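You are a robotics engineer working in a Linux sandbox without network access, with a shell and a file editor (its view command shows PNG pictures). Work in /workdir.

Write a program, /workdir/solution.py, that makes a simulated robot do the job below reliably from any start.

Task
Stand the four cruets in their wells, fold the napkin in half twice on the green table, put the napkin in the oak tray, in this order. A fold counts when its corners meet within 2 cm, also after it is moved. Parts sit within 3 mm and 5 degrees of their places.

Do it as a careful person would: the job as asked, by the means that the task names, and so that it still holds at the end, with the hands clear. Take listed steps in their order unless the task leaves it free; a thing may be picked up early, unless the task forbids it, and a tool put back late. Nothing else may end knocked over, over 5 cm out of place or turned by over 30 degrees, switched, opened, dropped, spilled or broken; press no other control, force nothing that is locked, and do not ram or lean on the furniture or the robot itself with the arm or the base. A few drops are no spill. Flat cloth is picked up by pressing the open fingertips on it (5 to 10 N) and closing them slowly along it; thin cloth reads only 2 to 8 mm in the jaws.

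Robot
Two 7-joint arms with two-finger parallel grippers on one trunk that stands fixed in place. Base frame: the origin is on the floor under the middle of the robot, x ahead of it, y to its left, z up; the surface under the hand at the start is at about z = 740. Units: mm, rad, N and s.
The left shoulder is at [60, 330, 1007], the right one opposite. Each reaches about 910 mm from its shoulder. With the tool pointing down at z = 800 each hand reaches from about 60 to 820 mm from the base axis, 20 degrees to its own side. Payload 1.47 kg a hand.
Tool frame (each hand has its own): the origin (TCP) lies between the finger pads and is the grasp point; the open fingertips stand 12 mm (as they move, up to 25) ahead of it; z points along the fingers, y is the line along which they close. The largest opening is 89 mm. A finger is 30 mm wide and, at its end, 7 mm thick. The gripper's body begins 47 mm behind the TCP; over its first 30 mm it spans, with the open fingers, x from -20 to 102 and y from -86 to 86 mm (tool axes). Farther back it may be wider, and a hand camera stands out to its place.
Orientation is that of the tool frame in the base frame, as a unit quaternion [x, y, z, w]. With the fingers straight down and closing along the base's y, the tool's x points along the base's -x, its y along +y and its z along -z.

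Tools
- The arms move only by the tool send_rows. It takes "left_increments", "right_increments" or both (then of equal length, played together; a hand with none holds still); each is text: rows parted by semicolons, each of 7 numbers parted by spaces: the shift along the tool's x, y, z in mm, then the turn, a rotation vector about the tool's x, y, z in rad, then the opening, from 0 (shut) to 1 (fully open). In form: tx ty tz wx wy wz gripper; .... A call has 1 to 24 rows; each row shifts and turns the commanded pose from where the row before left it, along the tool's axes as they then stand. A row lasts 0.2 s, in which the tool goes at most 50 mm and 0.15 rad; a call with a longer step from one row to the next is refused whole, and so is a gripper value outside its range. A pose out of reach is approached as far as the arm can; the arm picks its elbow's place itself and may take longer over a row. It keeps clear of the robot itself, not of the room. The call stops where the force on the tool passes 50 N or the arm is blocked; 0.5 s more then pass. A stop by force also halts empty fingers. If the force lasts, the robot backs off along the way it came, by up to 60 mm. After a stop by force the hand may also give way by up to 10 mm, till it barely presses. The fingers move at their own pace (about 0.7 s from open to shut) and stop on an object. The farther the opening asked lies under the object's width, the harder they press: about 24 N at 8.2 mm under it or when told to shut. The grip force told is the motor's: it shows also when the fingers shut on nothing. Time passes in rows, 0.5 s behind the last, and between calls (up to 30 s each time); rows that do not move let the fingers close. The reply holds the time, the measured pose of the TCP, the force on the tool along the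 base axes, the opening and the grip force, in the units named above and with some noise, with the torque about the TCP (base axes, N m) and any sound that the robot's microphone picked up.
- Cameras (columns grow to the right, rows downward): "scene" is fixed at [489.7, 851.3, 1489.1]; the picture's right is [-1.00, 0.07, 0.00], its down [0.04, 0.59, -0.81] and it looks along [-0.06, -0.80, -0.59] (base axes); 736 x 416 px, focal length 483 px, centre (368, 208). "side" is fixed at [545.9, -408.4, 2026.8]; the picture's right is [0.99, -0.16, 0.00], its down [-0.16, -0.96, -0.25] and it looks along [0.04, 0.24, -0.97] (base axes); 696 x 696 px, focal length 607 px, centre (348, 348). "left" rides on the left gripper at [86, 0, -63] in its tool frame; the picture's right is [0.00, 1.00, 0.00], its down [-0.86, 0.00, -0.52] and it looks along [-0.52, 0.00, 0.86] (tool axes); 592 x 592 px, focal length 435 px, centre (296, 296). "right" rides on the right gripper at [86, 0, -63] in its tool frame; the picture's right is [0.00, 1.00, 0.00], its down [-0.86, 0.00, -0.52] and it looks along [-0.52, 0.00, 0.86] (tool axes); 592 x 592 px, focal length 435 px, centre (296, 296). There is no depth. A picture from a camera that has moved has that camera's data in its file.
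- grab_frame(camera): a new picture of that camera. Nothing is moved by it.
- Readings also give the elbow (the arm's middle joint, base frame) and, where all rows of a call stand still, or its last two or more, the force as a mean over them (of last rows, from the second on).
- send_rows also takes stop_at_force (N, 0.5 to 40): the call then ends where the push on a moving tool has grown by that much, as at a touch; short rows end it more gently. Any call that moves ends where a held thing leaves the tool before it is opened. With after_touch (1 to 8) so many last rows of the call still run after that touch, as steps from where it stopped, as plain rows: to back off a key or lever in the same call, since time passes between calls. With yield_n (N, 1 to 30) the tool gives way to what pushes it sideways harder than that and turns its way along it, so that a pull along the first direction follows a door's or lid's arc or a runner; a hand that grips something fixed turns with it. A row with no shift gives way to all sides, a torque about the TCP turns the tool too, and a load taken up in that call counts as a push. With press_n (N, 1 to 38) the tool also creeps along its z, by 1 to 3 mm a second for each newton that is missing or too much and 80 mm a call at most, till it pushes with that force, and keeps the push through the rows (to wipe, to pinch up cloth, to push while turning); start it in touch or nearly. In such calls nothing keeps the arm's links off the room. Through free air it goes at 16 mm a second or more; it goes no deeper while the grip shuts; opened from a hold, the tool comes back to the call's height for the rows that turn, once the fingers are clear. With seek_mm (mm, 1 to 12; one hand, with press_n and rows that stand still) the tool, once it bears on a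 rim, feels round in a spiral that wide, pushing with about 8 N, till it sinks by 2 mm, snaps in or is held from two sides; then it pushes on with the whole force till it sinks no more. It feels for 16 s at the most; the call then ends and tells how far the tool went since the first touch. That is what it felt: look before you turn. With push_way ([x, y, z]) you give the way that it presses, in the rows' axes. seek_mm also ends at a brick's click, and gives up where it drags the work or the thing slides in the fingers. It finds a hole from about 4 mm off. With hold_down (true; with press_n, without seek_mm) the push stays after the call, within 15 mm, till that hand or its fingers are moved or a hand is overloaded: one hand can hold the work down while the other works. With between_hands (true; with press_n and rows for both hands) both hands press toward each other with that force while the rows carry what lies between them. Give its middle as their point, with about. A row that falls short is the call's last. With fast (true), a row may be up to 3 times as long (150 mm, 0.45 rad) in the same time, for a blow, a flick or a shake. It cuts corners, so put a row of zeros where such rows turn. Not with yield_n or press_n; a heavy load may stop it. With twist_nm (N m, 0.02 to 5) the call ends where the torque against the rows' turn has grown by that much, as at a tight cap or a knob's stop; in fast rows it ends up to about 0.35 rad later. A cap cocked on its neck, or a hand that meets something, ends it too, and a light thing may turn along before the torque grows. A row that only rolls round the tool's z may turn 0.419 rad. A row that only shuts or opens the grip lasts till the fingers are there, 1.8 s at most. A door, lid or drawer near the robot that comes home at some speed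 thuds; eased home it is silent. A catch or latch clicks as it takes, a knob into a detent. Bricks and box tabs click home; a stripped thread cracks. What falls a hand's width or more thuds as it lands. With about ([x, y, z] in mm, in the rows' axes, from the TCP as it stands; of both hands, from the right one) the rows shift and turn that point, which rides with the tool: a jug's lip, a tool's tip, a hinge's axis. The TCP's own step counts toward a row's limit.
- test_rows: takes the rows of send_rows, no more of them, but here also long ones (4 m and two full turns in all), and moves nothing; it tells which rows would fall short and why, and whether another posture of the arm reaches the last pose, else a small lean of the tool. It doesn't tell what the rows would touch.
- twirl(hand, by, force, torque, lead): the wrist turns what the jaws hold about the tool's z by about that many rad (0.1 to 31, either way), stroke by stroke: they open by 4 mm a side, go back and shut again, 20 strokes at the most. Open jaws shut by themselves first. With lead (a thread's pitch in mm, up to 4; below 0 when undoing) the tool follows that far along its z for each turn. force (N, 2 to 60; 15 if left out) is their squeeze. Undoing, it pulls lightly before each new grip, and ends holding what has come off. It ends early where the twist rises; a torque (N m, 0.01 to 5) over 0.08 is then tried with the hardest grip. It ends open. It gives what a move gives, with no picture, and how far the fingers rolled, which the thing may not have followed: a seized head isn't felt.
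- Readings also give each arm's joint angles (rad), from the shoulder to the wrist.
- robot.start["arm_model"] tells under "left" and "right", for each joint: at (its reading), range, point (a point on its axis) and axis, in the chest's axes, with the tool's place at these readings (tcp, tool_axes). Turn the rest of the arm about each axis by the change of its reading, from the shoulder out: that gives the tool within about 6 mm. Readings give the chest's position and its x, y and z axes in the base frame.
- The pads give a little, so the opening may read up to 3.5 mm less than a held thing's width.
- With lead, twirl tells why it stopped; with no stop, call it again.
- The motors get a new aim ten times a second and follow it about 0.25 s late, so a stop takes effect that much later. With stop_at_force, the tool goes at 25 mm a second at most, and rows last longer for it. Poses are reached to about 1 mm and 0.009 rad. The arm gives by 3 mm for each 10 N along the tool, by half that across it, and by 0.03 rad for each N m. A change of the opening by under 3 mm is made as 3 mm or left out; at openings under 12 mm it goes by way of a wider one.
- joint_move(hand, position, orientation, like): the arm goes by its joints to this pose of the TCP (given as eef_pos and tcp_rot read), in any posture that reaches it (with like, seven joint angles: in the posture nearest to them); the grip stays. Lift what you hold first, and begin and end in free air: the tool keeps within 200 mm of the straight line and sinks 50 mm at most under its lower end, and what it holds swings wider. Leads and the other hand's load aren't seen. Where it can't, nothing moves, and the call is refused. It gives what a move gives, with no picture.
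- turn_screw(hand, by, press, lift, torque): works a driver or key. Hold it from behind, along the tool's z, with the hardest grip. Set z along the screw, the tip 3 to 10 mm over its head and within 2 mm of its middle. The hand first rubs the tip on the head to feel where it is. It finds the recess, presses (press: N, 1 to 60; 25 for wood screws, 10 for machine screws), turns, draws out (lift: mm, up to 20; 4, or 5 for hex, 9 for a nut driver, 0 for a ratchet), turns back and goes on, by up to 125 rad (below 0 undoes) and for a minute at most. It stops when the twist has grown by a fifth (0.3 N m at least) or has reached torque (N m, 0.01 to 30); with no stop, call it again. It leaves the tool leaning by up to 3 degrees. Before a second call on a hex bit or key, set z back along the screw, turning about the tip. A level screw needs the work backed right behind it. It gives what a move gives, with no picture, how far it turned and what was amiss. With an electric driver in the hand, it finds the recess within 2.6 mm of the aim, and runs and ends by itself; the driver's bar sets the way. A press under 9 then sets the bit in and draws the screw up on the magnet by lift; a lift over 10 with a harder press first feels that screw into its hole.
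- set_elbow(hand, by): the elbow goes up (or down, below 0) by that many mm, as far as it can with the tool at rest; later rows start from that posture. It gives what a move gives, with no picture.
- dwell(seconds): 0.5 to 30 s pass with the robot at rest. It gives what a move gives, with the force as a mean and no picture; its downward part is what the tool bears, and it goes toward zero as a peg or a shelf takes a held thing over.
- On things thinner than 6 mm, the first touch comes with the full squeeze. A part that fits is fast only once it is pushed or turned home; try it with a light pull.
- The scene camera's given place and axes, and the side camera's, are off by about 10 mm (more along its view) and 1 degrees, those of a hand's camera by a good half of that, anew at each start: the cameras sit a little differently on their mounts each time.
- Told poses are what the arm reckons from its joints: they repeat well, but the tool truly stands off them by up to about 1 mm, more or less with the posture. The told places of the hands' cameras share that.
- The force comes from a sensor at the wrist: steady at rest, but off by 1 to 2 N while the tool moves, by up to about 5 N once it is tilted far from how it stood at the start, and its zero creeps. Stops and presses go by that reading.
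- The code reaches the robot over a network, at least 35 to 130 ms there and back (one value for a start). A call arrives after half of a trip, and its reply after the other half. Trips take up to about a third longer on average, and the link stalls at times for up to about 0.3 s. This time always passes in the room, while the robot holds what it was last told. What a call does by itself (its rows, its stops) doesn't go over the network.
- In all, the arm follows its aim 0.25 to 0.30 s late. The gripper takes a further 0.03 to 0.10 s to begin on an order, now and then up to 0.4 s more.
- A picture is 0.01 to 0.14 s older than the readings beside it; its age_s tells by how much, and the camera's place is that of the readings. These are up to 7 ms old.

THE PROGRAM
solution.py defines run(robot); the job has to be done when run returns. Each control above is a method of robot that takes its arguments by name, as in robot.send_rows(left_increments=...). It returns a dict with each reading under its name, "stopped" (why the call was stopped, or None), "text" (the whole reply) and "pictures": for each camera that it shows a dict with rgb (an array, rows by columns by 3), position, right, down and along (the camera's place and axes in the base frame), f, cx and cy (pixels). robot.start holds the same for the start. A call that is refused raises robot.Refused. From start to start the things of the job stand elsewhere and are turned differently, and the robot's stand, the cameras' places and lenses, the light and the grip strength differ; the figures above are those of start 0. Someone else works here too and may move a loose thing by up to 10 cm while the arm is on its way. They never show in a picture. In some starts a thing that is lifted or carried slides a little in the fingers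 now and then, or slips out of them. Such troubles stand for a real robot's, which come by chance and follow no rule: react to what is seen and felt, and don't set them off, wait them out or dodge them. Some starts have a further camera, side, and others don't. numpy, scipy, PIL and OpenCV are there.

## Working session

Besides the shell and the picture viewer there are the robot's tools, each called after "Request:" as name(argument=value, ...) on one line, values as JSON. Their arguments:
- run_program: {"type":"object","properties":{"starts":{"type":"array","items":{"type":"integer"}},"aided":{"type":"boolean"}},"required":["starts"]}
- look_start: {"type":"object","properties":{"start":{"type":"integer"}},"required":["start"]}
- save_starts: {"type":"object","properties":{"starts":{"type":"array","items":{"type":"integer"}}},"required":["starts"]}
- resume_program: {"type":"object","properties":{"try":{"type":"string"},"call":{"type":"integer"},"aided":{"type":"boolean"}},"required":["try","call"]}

Start 0 reads:
time_s: 0.0
left_eef_pos: [424.5, 184.6, 1060.1]
left_tcp_rot: [-0.001, 1.0, 0.0, 0.0]
left_force: [0.0, 0.0, 0.0]
left_torque: [0.0, 0.0, 0.0]
left_finger_gap: 88.9
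left_grasp_force: 0.2
left_joint angles: [0.679, -0.305, -0.255, 2.075, -0.079, 1.363, -2.69]
left_elbow: [37.0, 365.0, 1302.0]
right_eef_pos: [425.6, -182.2, 1077.1]
right_tcp_rot: [0.0, 1.0, 0.0, 0.0]
right_force: [0.0, 0.0, 0.0]
right_torque: [0.0, 0.0, 0.0]
right_finger_gap: 88.9
right_grasp_force: 0.1
right_joint angles: [1.445, -0.476, -0.833, 2.005, -0.347, 1.477, -2.435]
right_elbow: [86.1, -437.1, 1283.9]
chest position: [-0.1, -0.1, 1006.9]
chest axes: [[1.0, 0.0004, 0.0], [-0.0004, 1.0, 0.0], [0.0, 0.0, 1.0]]
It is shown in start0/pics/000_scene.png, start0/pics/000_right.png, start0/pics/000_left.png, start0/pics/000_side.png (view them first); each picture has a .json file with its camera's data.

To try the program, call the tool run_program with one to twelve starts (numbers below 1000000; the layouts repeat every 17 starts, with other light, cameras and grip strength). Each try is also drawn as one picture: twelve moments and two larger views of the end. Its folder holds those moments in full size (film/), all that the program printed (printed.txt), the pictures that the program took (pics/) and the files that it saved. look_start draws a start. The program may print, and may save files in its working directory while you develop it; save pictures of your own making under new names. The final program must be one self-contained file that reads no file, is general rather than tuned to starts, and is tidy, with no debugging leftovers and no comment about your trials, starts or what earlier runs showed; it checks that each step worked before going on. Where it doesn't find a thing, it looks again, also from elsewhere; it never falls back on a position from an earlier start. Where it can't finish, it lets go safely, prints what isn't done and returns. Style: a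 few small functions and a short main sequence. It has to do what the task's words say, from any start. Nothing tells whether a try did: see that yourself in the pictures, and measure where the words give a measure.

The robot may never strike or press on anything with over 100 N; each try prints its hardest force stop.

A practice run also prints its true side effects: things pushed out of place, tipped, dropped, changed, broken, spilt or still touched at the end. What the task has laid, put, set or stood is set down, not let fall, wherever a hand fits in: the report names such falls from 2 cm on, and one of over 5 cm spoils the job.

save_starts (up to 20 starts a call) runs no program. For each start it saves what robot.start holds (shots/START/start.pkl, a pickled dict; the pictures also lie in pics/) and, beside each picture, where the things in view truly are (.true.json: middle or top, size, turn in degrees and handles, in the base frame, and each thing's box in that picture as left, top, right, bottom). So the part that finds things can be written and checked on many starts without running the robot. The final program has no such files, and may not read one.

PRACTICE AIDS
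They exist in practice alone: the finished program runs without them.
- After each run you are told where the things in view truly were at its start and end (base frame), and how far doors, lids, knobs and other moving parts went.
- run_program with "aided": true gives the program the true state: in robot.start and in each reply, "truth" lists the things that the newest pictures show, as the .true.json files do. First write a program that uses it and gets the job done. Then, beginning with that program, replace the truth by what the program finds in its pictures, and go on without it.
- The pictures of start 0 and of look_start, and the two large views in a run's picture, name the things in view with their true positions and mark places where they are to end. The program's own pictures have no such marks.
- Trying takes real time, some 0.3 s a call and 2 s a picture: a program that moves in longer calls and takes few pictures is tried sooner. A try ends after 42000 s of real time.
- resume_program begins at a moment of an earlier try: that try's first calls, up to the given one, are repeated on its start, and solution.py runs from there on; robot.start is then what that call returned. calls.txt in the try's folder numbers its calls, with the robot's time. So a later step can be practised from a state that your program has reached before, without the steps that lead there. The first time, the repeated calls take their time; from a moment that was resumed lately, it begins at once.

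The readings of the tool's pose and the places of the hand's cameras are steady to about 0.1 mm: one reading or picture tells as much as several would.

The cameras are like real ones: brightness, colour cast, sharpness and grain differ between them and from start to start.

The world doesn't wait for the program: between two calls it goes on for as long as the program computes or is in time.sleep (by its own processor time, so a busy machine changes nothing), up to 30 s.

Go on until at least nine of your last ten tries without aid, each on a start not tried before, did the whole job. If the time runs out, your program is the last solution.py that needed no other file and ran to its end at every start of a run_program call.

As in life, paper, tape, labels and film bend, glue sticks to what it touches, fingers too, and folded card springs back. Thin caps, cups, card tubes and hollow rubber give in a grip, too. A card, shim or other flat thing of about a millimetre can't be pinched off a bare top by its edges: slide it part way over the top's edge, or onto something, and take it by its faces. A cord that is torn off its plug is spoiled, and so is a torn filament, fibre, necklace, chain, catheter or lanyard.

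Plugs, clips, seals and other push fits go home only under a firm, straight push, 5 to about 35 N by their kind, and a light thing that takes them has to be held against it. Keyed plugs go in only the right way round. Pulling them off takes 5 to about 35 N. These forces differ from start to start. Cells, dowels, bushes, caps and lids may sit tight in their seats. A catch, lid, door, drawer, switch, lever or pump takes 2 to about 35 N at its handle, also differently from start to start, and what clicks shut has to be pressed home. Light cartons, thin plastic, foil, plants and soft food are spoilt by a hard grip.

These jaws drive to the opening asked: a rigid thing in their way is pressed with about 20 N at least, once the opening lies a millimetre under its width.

```bash
cd /workdir; ls -laR . | head -50; for f in start0/pics/*.json; do echo $f; cat $f; echo; done; nproc; free -g; python3 -V; pip list 2>/dev/null
```

```text
.:
total 16
drwxr-xr-x  4 agent agent 4096 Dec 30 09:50 .
drwxr-xr-x 22 root  root  4096 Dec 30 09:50 ..
drwxr-xr-x  2 agent agent 4096 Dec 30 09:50 pics
drwxr-xr-x  3 agent agent 4096 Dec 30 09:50 start0

./pics:
total 8
drwxr-xr-x 2 agent agent 4096 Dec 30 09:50 .
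drwxr-xr-x 4 agent agent 4096 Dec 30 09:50 ..

./start0:
total 12
drwxr-xr-x 3 agent agent 4096 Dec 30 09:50 .
drwxr-xr-x 4 agent agent 4096 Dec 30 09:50 ..
drwxr-xr-x 2 agent agent 4096 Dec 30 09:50 pics

./start0/pics:
total 1824
drwxr-xr-x 2 agent agent   4096 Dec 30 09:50 .
drwxr-xr-x 3 agent agent   4096 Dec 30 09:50 ..
-rw-r--r-- 1 agent agent    194 Jan  1  1970 000_left.json
-rw-r--r-- 1 agent agent 422488 Jan  1  1970 000_left.png
-rw-r--r-- 1 agent agent    195 Jan  1  1970 000_right.json
-rw-r--r-- 1 agent agent 392242 Jan  1  1970 000_right.png
-rw-r--r-- 1 agent agent    195 Jan  1  1970 000_scene.json
-rw-r--r-- 1 agent agent 375981 Jan  1  1970 000_scene.png
-rw-r--r-- 1 agent agent    195 Jan  1  1970 000_side.json
-rw-r--r-- 1 agent agent 644104 Jan  1  1970 000_side.png
start0/pics/000_left.json
{"position": [338.9, 184.6, 1122.8], "right": [-0.0007, 1.0, -0.0004], "down": [0.8555, 0.0007, 0.5178], "along": [0.5178, 0.0001, -0.8555], "f": 435.3, "cx": 296.0, "cy": 296.0, "age_s": 0.101}
start0/pics/000_right.json
{"position": [339.1, -182.4, 1140.2], "right": [0.0005, 1.0, 0.0001], "down": [0.8556, -0.0004, 0.5176], "along": [0.5176, -0.0002, -0.8556], "f": 435.3, "cx": 296.0, "cy": 296.0, "age_s": 0.119}
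start0/pics/000_scene.json
{"position": [489.7, 851.3, 1489.1], "right": [-0.9974, 0.0715, 0.0], "down": [0.0423, 0.5905, -0.8059], "along": [-0.0576, -0.8039, -0.592], "f": 482.9, "cx": 368.0, "cy": 208.0, "age_s": 0.116}
start0/pics/000_side.json
{"position": [545.9, -408.4, 2026.8], "right": [0.9865, -0.1639, 0.0], "down": [-0.1588, -0.9559, -0.247], "along": [0.0405, 0.2437, -0.969], "f": 607.0, "cx": 348.0, "cy": 348.0, "age_s": 0.094}
2
               total        used        free      shared  buff/cache   available
Mem:               3           0           3           0           0           3
Swap:              0           0           0
Python 3.13.15
```

View /workdir/start0/pics/000_scene.png

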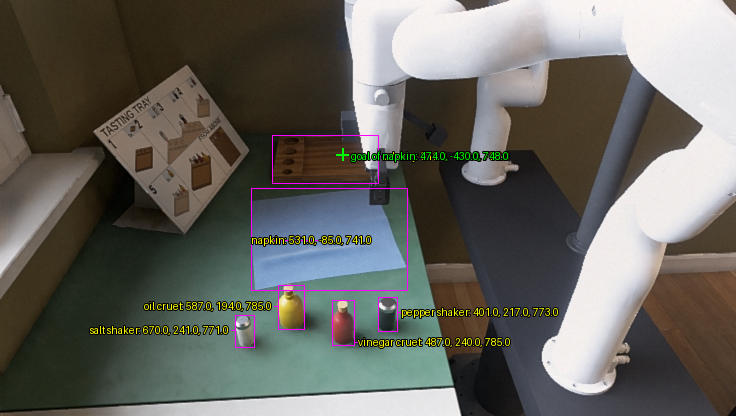

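View /workdir/start0/pics/000_side.png

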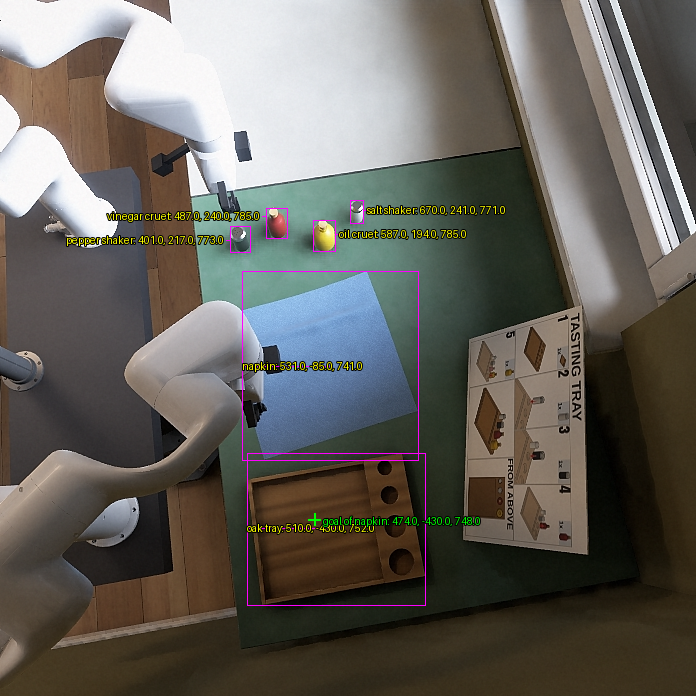

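View /workdir/start0/pics/000_left.png

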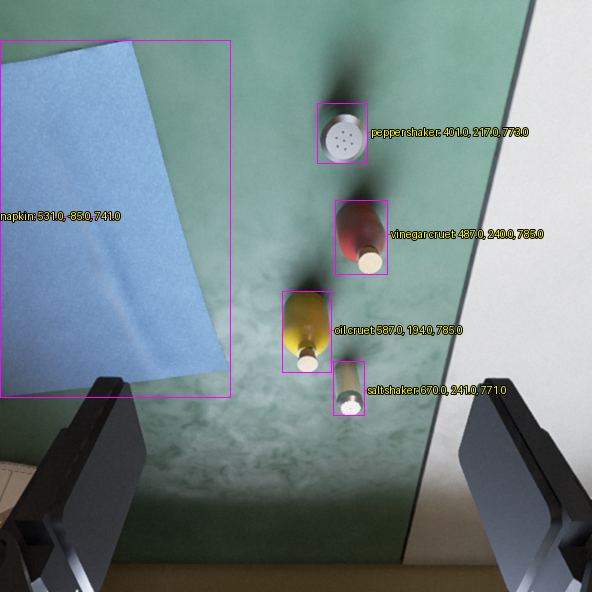

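View /workdir/start0/pics/000_right.png

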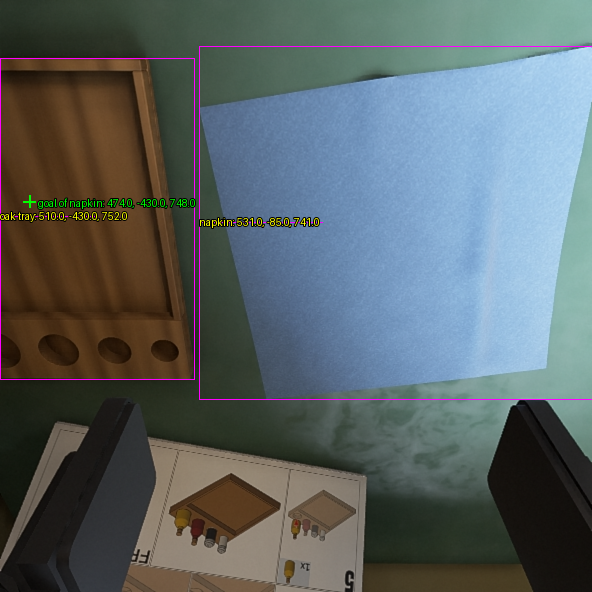

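Request:
save_starts(starts=[0,1,2,3,4,5,6,7,8,9,10,11,12,13,14,15,16])

```text
shots/0: start.pkl, pics/000_scene.true.json, pics/000_right.true.json, pics/000_left.true.json, pics/000_side.true.json
shots/1: start.pkl, pics/000_scene.true.json, pics/000_right.true.json, pics/000_left.true.json, pics/000_side.true.json
shots/2: start.pkl, pics/000_scene.true.json, pics/000_right.true.json, pics/000_left.true.json, pics/000_side.true.json
shots/3: start.pkl, pics/000_scene.true.json, pics/000_right.true.json, pics/000_left.true.json, pics/000_side.true.json
shots/4: start.pkl, pics/000_scene.true.json, pics/000_right.true.json, pics/000_left.true.json, pics/000_side.true.json
shots/5: start.pkl, pics/000_scene.true.json, pics/000_right.true.json, pics/000_left.true.json, pics/000_side.true.json
shots/6: start.pkl, pics/000_scene.true.json, pics/000_right.true.json, pics/000_left.true.json, pics/000_side.true.json
shots/7: start.pkl, pics/000_scene.true.json, pics/000_right.true.json, pics/000_left.true.json, pics/000_side.true.json
shots/8: start.pkl, pics/000_scene.true.json, pics/000_right.true.json, pics/000_left.true.json, pics/000_side.true.json
shots/9: start.pkl, pics/000_scene.true.json, pics/000_right.true.json, pics/000_left.true.json, pics/000_side.true.json
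shots/10: start.pkl, pics/000_scene.true.json, pics/000_right.true.json, pics/000_left.true.json, pics/000_side.true.json
shots/11: start.pkl, pics/000_scene.true.json, pics/000_right.true.json, pics/000_left.true.json, pics/000_side.true.json
shots/12: start.pkl, pics/000_scene.true.json, pics/000_right.true.json, pics/000_left.true.json, pics/000_side.true.json
shots/13: start.pkl, pics/000_scene.true.json, pics/000_right.true.json, pics/000_left.true.json, pics/000_side.true.json
shots/14: start.pkl, pics/000_scene.true.json, pics/000_right.true.json, pics/000_left.true.json, pics/000_side.true.json
shots/15: start.pkl, pics/000_scene.true.json, pics/000_right.true.json, pics/000_left.true.json, pics/000_side.true.json
shots/16: start.pkl, pics/000_scene.true.json, pics/000_right.true.json, pics/000_left.true.json, pics/000_side.true.json
```

```bash
cd /workdir; ls shots/0 shots/0/pics; for f in shots/0/pics/*.true.json; do echo $f; cat $f; echo; done; python3 -c "
import pickle
d=pickle.load(open('shots/0/start.pkl','rb'))
for k,v in d.items():
    if k=='pictures':
        for c,p in v.items(): print(c,{a:(b if a!='rgb' else b.shape) for a,b in p.items()})
    else: print(k,repr(v))
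"; python3 -c "
import numpy,scipy,cv2,PIL;print(numpy.__version__,scipy.__version__,cv2.__version__,PIL.__version__)"; python3 -c "import matplotlib"
```

```text
shots/0:
pics
start.pkl

shots/0/pics:
000_left.json
000_left.png
000_left.true.json
000_right.json
000_right.png
000_right.true.json
000_scene.json
000_scene.png
000_scene.true.json
000_side.json
000_side.png
000_side.true.json
shots/0/pics/000_left.true.json
{"time_s": 0.0, "things": [{"name": "salt shaker", "centre": [670.0, 241.0, 771.0], "size": [28.0, 28.0, 62.0], "yaw": 95.0, "tilt": 0, "foot_top_z": [740.0, 802.0], "box": [333, 361, 364, 415]}, {"name": "pepper shaker", "centre": [401.0, 217.0, 773.0], "size": [34.0, 34.0, 66.0], "yaw": 11.0, "tilt": 0, "foot_top_z": [740.0, 806.0], "box": [317, 103, 367, 163]}, {"name": "vinegar cruet", "centre": [487.0, 240.0, 785.0], "size": [41.0, 41.0, 91.0], "yaw": -128.0, "tilt": 0, "foot_top_z": [740.0, 831.0], "box": [335, 200, 387, 274]}, {"name": "oil cruet", "centre": [587.0, 194.0, 785.0], "size": [48.0, 48.0, 91.0], "yaw": 138.0, "tilt": 0, "foot_top_z": [740.0, 831.0], "box": [282, 291, 331, 372]}, {"name": "napkin", "centre": [531.0, -85.0, 741.0], "corners": [[339.0, 54.0, 741.0], [387.0, -273.0, 741.0], [723.0, -226.0, 741.0], [671.0, 106.0, 741.0]], "top_z": 752.0, "own_corners": [[723.0, -226.0, 741.0], [671.0, 106.0, 741.0], [339.0, 54.0, 741.0], [387.0, -273.0, 741.0]], "lies_open": 1.0, "box": [0, 40, 230, 397]}, {"name": "green table", "top": [695.0, -133.0, 740.0], "size": [963.0, 780.0], "yaw": 90.0}, {"name": "oak tray", "top": [474.0, -430.0, 748.0], "size": [222.0, 230.0], "yaw": 90.0}, {"name": "oak tray", "centre": [510.0, -430.0, 752.0], "size": [240.0, 320.0, 24.0], "yaw": -90.0, "tilt": 0, "foot_top_z": [740.0, 764.0]}]}
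shots/0/pics/000_right.true.json
{"time_s": 0.0, "things": [{"name": "salt shaker", "centre": [670.0, 241.0, 771.0], "size": [28.0, 28.0, 62.0], "yaw": 95.0, "tilt": 0, "foot_top_z": [740.0, 802.0]}, {"name": "pepper shaker", "centre": [401.0, 217.0, 773.0], "size": [34.0, 34.0, 66.0], "yaw": 11.0, "tilt": 0, "foot_top_z": [740.0, 806.0]}, {"name": "vinegar cruet", "centre": [487.0, 240.0, 785.0], "size": [41.0, 41.0, 91.0], "yaw": -128.0, "tilt": 0, "foot_top_z": [740.0, 831.0]}, {"name": "oil cruet", "centre": [587.0, 194.0, 785.0], "size": [48.0, 48.0, 91.0], "yaw": 138.0, "tilt": 0, "foot_top_z": [740.0, 831.0]}, {"name": "napkin", "centre": [531.0, -85.0, 741.0], "corners": [[339.0, 54.0, 741.0], [387.0, -273.0, 741.0], [723.0, -226.0, 741.0], [671.0, 106.0, 741.0]], "top_z": 752.0, "own_corners": [[723.0, -226.0, 741.0], [671.0, 106.0, 741.0], [339.0, 54.0, 741.0], [387.0, -273.0, 741.0]], "lies_open": 1.0, "box": [199, 46, 592, 399]}, {"name": "green table", "top": [695.0, -133.0, 740.0], "size": [963.0, 780.0], "yaw": 90.0}, {"name": "oak tray", "top": [474.0, -430.0, 748.0], "size": [222.0, 230.0], "yaw": 90.0}, {"name": "oak tray", "centre": [510.0, -430.0, 752.0], "size": [240.0, 320.0, 24.0], "yaw": -90.0, "tilt": 0, "foot_top_z": [740.0, 764.0], "box": [0, 58, 194, 379]}]}
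shots/0/pics/000_scene.true.json
{"time_s": 0.0, "things": [{"name": "salt shaker", "centre": [670.0, 241.0, 771.0], "size": [28.0, 28.0, 62.0], "yaw": 95.0, "tilt": 0, "foot_top_z": [740.0, 802.0], "box": [235, 315, 254, 347]}, {"name": "pepper shaker", "centre": [401.0, 217.0, 773.0], "size": [34.0, 34.0, 66.0], "yaw": 11.0, "tilt": 0, "foot_top_z": [740.0, 806.0], "box": [378, 297, 397, 331]}, {"name": "vinegar cruet", "centre": [487.0, 240.0, 785.0], "size": [41.0, 41.0, 91.0], "yaw": -128.0, "tilt": 0, "foot_top_z": [740.0, 831.0], "box": [332, 300, 354, 345]}, {"name": "oil cruet", "centre": [587.0, 194.0, 785.0], "size": [48.0, 48.0, 91.0], "yaw": 138.0, "tilt": 0, "foot_top_z": [740.0, 831.0], "box": [278, 285, 304, 329]}, {"name": "napkin", "centre": [531.0, -85.0, 741.0], "corners": [[339.0, 54.0, 741.0], [387.0, -273.0, 741.0], [723.0, -226.0, 741.0], [671.0, 106.0, 741.0]], "top_z": 752.0, "own_corners": [[723.0, -226.0, 741.0], [671.0, 106.0, 741.0], [339.0, 54.0, 741.0], [387.0, -273.0, 741.0]], "lies_open": 1.0, "box": [251, 188, 407, 290]}, {"name": "green table", "top": [695.0, -133.0, 740.0], "size": [963.0, 780.0], "yaw": 90.0}, {"name": "oak tray", "top": [474.0, -430.0, 748.0], "size": [222.0, 230.0], "yaw": 90.0}, {"name": "oak tray", "centre": [510.0, -430.0, 752.0], "size": [240.0, 320.0, 24.0], "yaw": -90.0, "tilt": 0, "foot_top_z": [740.0, 764.0], "box": [272, 135, 378, 183]}]}
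shots/0/pics/000_side.true.json
{"time_s": 0.0, "things": [{"name": "salt shaker", "centre": [670.0, 241.0, 771.0], "size": [28.0, 28.0, 62.0], "yaw": 95.0, "tilt": 0, "foot_top_z": [740.0, 802.0], "box": [350, 200, 363, 223]}, {"name": "pepper shaker", "centre": [401.0, 217.0, 773.0], "size": [34.0, 34.0, 66.0], "yaw": 11.0, "tilt": 0, "foot_top_z": [740.0, 806.0], "box": [230, 226, 250, 252]}, {"name": "vinegar cruet", "centre": [487.0, 240.0, 785.0], "size": [41.0, 41.0, 91.0], "yaw": -128.0, "tilt": 0, "foot_top_z": [740.0, 831.0], "box": [266, 208, 287, 238]}, {"name": "oil cruet", "centre": [587.0, 194.0, 785.0], "size": [48.0, 48.0, 91.0], "yaw": 138.0, "tilt": 0, "foot_top_z": [740.0, 831.0], "box": [313, 220, 335, 251]}, {"name": "napkin", "centre": [531.0, -85.0, 741.0], "corners": [[339.0, 54.0, 741.0], [387.0, -273.0, 741.0], [723.0, -226.0, 741.0], [671.0, 106.0, 741.0]], "top_z": 752.0, "own_corners": [[723.0, -226.0, 741.0], [671.0, 106.0, 741.0], [339.0, 54.0, 741.0], [387.0, -273.0, 741.0]], "lies_open": 1.0, "box": [242, 271, 418, 460]}, {"name": "green table", "top": [695.0, -133.0, 740.0], "size": [963.0, 780.0], "yaw": 90.0}, {"name": "oak tray", "top": [474.0, -430.0, 748.0], "size": [222.0, 230.0], "yaw": 90.0}, {"name": "oak tray", "centre": [510.0, -430.0, 752.0], "size": [240.0, 320.0, 24.0], "yaw": -90.0, "tilt": 0, "foot_top_z": [740.0, 764.0], "box": [247, 453, 425, 605]}]}
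stopped None
text 'time_s: 0.0\nleft_eef_pos: [424.5, 184.6, 1060.1]\nleft_tcp_rot: [-0.001, 1.0, 0.0, 0.0]\nleft_force: [0.0, 0.0, 0.0]\nleft_torque: [0.0, 0.0, 0.0]\nleft_finger_gap: 88.9\nleft_grasp_force: 0.2\nleft_joint angles: [0.679, -0.305, -0.255, 2.075, -0.079, 1.363, -2.69]\nleft_elbow: [37.0, 365.0, 1302.0]\nright_eef_pos: [425.6, -182.2, 1077.1]\nright_tcp_rot: [0.0, 1.0, 0.0, 0.0]\nright_force: [0.0, 0.0, 0.0]\nright_torque: [0.0, 0.0, 0.0]\nright_finger_gap: 88.9\nright_grasp_force: 0.1\nright_joint angles: [1.445, -0.476, -0.833, 2.005, -0.347, 1.477, -2.435]\nright_elbow: [86.1, -437.1, 1283.9]\nchest position: [-0.1, -0.1, 1006.9]\nchest axes: [[1.0, 0.0004, 0.0], [-0.0004, 1.0, 0.0], [0.0, 0.0, 1.0]]'
time_s 0.0
left_eef_pos [424.5, 184.6, 1060.1]
left_tcp_rot [-0.001, 1.0, 0.0, 0.0]
left_force [0.0, 0.0, 0.0]
left_torque [0.0, 0.0, 0.0]
left_finger_gap 88.9
left_grasp_force 0.2
left_joint angles [0.679, -0.305, -0.255, 2.075, -0.079, 1.363, -2.69]
left_elbow [37.0, 365.0, 1302.0]
right_eef_pos [425.6, -182.2, 1077.1]
right_tcp_rot [0.0, 1.0, 0.0, 0.0]
right_force [0.0, 0.0, 0.0]
right_torque [0.0, 0.0, 0.0]
right_finger_gap 88.9
right_grasp_force 0.1
right_joint angles [1.445, -0.476, -0.833, 2.005, -0.347, 1.477, -2.435]
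right_elbow [86.1, -437.1, 1283.9]
chest position [-0.1, -0.1, 1006.9]
chest axes [[1.0, 0.0004, 0.0], [-0.0004, 1.0, 0.0], [0.0, 0.0, 1.0]]
scene {'position': array([ 489.7,  851.3, 1489.1]), 'right': array([-0.9974,  0.0715,  0.    ]), 'down': array([ 0.0423,  0.5905, -0.8059]), 'along': array([-0.0576, -0.8039, -0.592 ]), 'f': 482.9, 'cx': 368.0, 'cy': 208.0, 'age_s': 0.116, 'rgb': (416, 736, 3)}
right {'position': array([ 339.1, -182.4, 1140.2]), 'right': array([5.e-04, 1.e+00, 1.e-04]), 'down': array([ 8.556e-01, -4.000e-04,  5.176e-01]), 'along': array([ 5.176e-01, -2.000e-04, -8.556e-01]), 'f': 435.3, 'cx': 296.0, 'cy': 296.0, 'age_s': 0.119, 'rgb': (592, 592, 3)}
left {'position': array([ 338.9,  184.6, 1122.8]), 'right': array([-7.e-04,  1.e+00, -4.e-04]), 'down': array([8.555e-01, 7.000e-04, 5.178e-01]), 'along': array([ 5.178e-01,  1.000e-04, -8.555e-01]), 'f': 435.3, 'cx': 296.0, 'cy': 296.0, 'age_s': 0.101, 'rgb': (592, 592, 3)}
side {'position': array([ 545.9, -408.4, 2026.8]), 'right': array([ 0.9865, -0.1639,  0.    ]), 'down': array([-0.1588, -0.9559, -0.247 ]), 'along': array([ 0.0405,  0.2437, -0.969 ]), 'f': 607.0, 'cx': 348.0, 'cy': 348.0, 'age_s': 0.094, 'rgb': (696, 696, 3)}
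arm_model {'left': {'at': [0.67876, -0.30543, -0.25534, 2.07502, -0.07784, 1.36223, -2.69008], 'range': [[-3.05433, 3.05433], [-2.02458, 2.05949], [-3.05433, 3.05433], [-0.05236, 3.15905], [-3.05433, 3.05433], [-1.65806, 3.10669], [-3.05433, 3.05433]], 'point': [[60.0, 330.0, 0.0], [60.0, 330.0, 0.0], [-8.6, 385.3, 279.4], [37.5, 365.2, 294.7], [356.1, 217.6, 299.7], [356.1, 217.6, 299.7], [424.6, 184.5, 202.8]], 'axis': [[0.0, 0.0, -1.0], [0.6279, 0.7783, 0.0], [0.234, -0.1888, -0.9537], [0.42, 0.9043, -0.0759], [-0.8807, 0.4264, 0.2062], [0.4358, 0.9001, 0.0001], [-0.0008, 0.0003, 1.0]], 'slides': [False, False, False, False, False, False, False], 'tcp': [424.7, 184.4, 53.0], 'tool_axes': [[-1.0, -0.0006, -0.0008], [-0.0006, 1.0, -0.0003], [0.0008, -0.0003, -1.0]]}, 'right': {'at': [1.44443, -0.47647, -0.832, 2.00573, -0.34802, 1.47568, -2.43543], 'range': [[-3.05433, 3.05433], [-2.02458, 2.05949], [-3.05433, 3.05433], [-0.05236, 3.15905], [-3.05433, 3.05433], [-1.65806, 3.10669], [-3.05433, 3.05433]], 'point': [[60.0, -330.0, 0.0], [60.0, -330.0, 0.0], [43.1, -463.3, 260.4], [85.5, -437.0, 276.6], [367.4, -231.6, 316.9], [367.4, -231.6, 316.9], [425.4, -182.3, 219.9]], 'axis': [[0.0, 0.0, 1.0], [-0.992, 0.126, 0.0], [-0.0578, -0.455, 0.8886], [-0.5853, 0.7365, 0.3391], [0.7579, 0.6456, -0.0942], [-0.6485, 0.7612, -0.0004], [0.0008, 0.0002, -1.0]], 'slides': [False, False, False, False, False, False, False], 'tcp': [425.5, -182.2, 70.1], 'tool_axes': [[-1.0, 0.0006, -0.0008], [0.0006, 1.0, 0.0002], [0.0008, 0.0002, -1.0]]}}
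2.3.5 1.16.1 4.12.0 12.3.0Traceback (most recent call last):
  File "<string>", line 1, in <module>
    import matplotlib
ModuleNotFoundError: No module named 'matplotlib'
```

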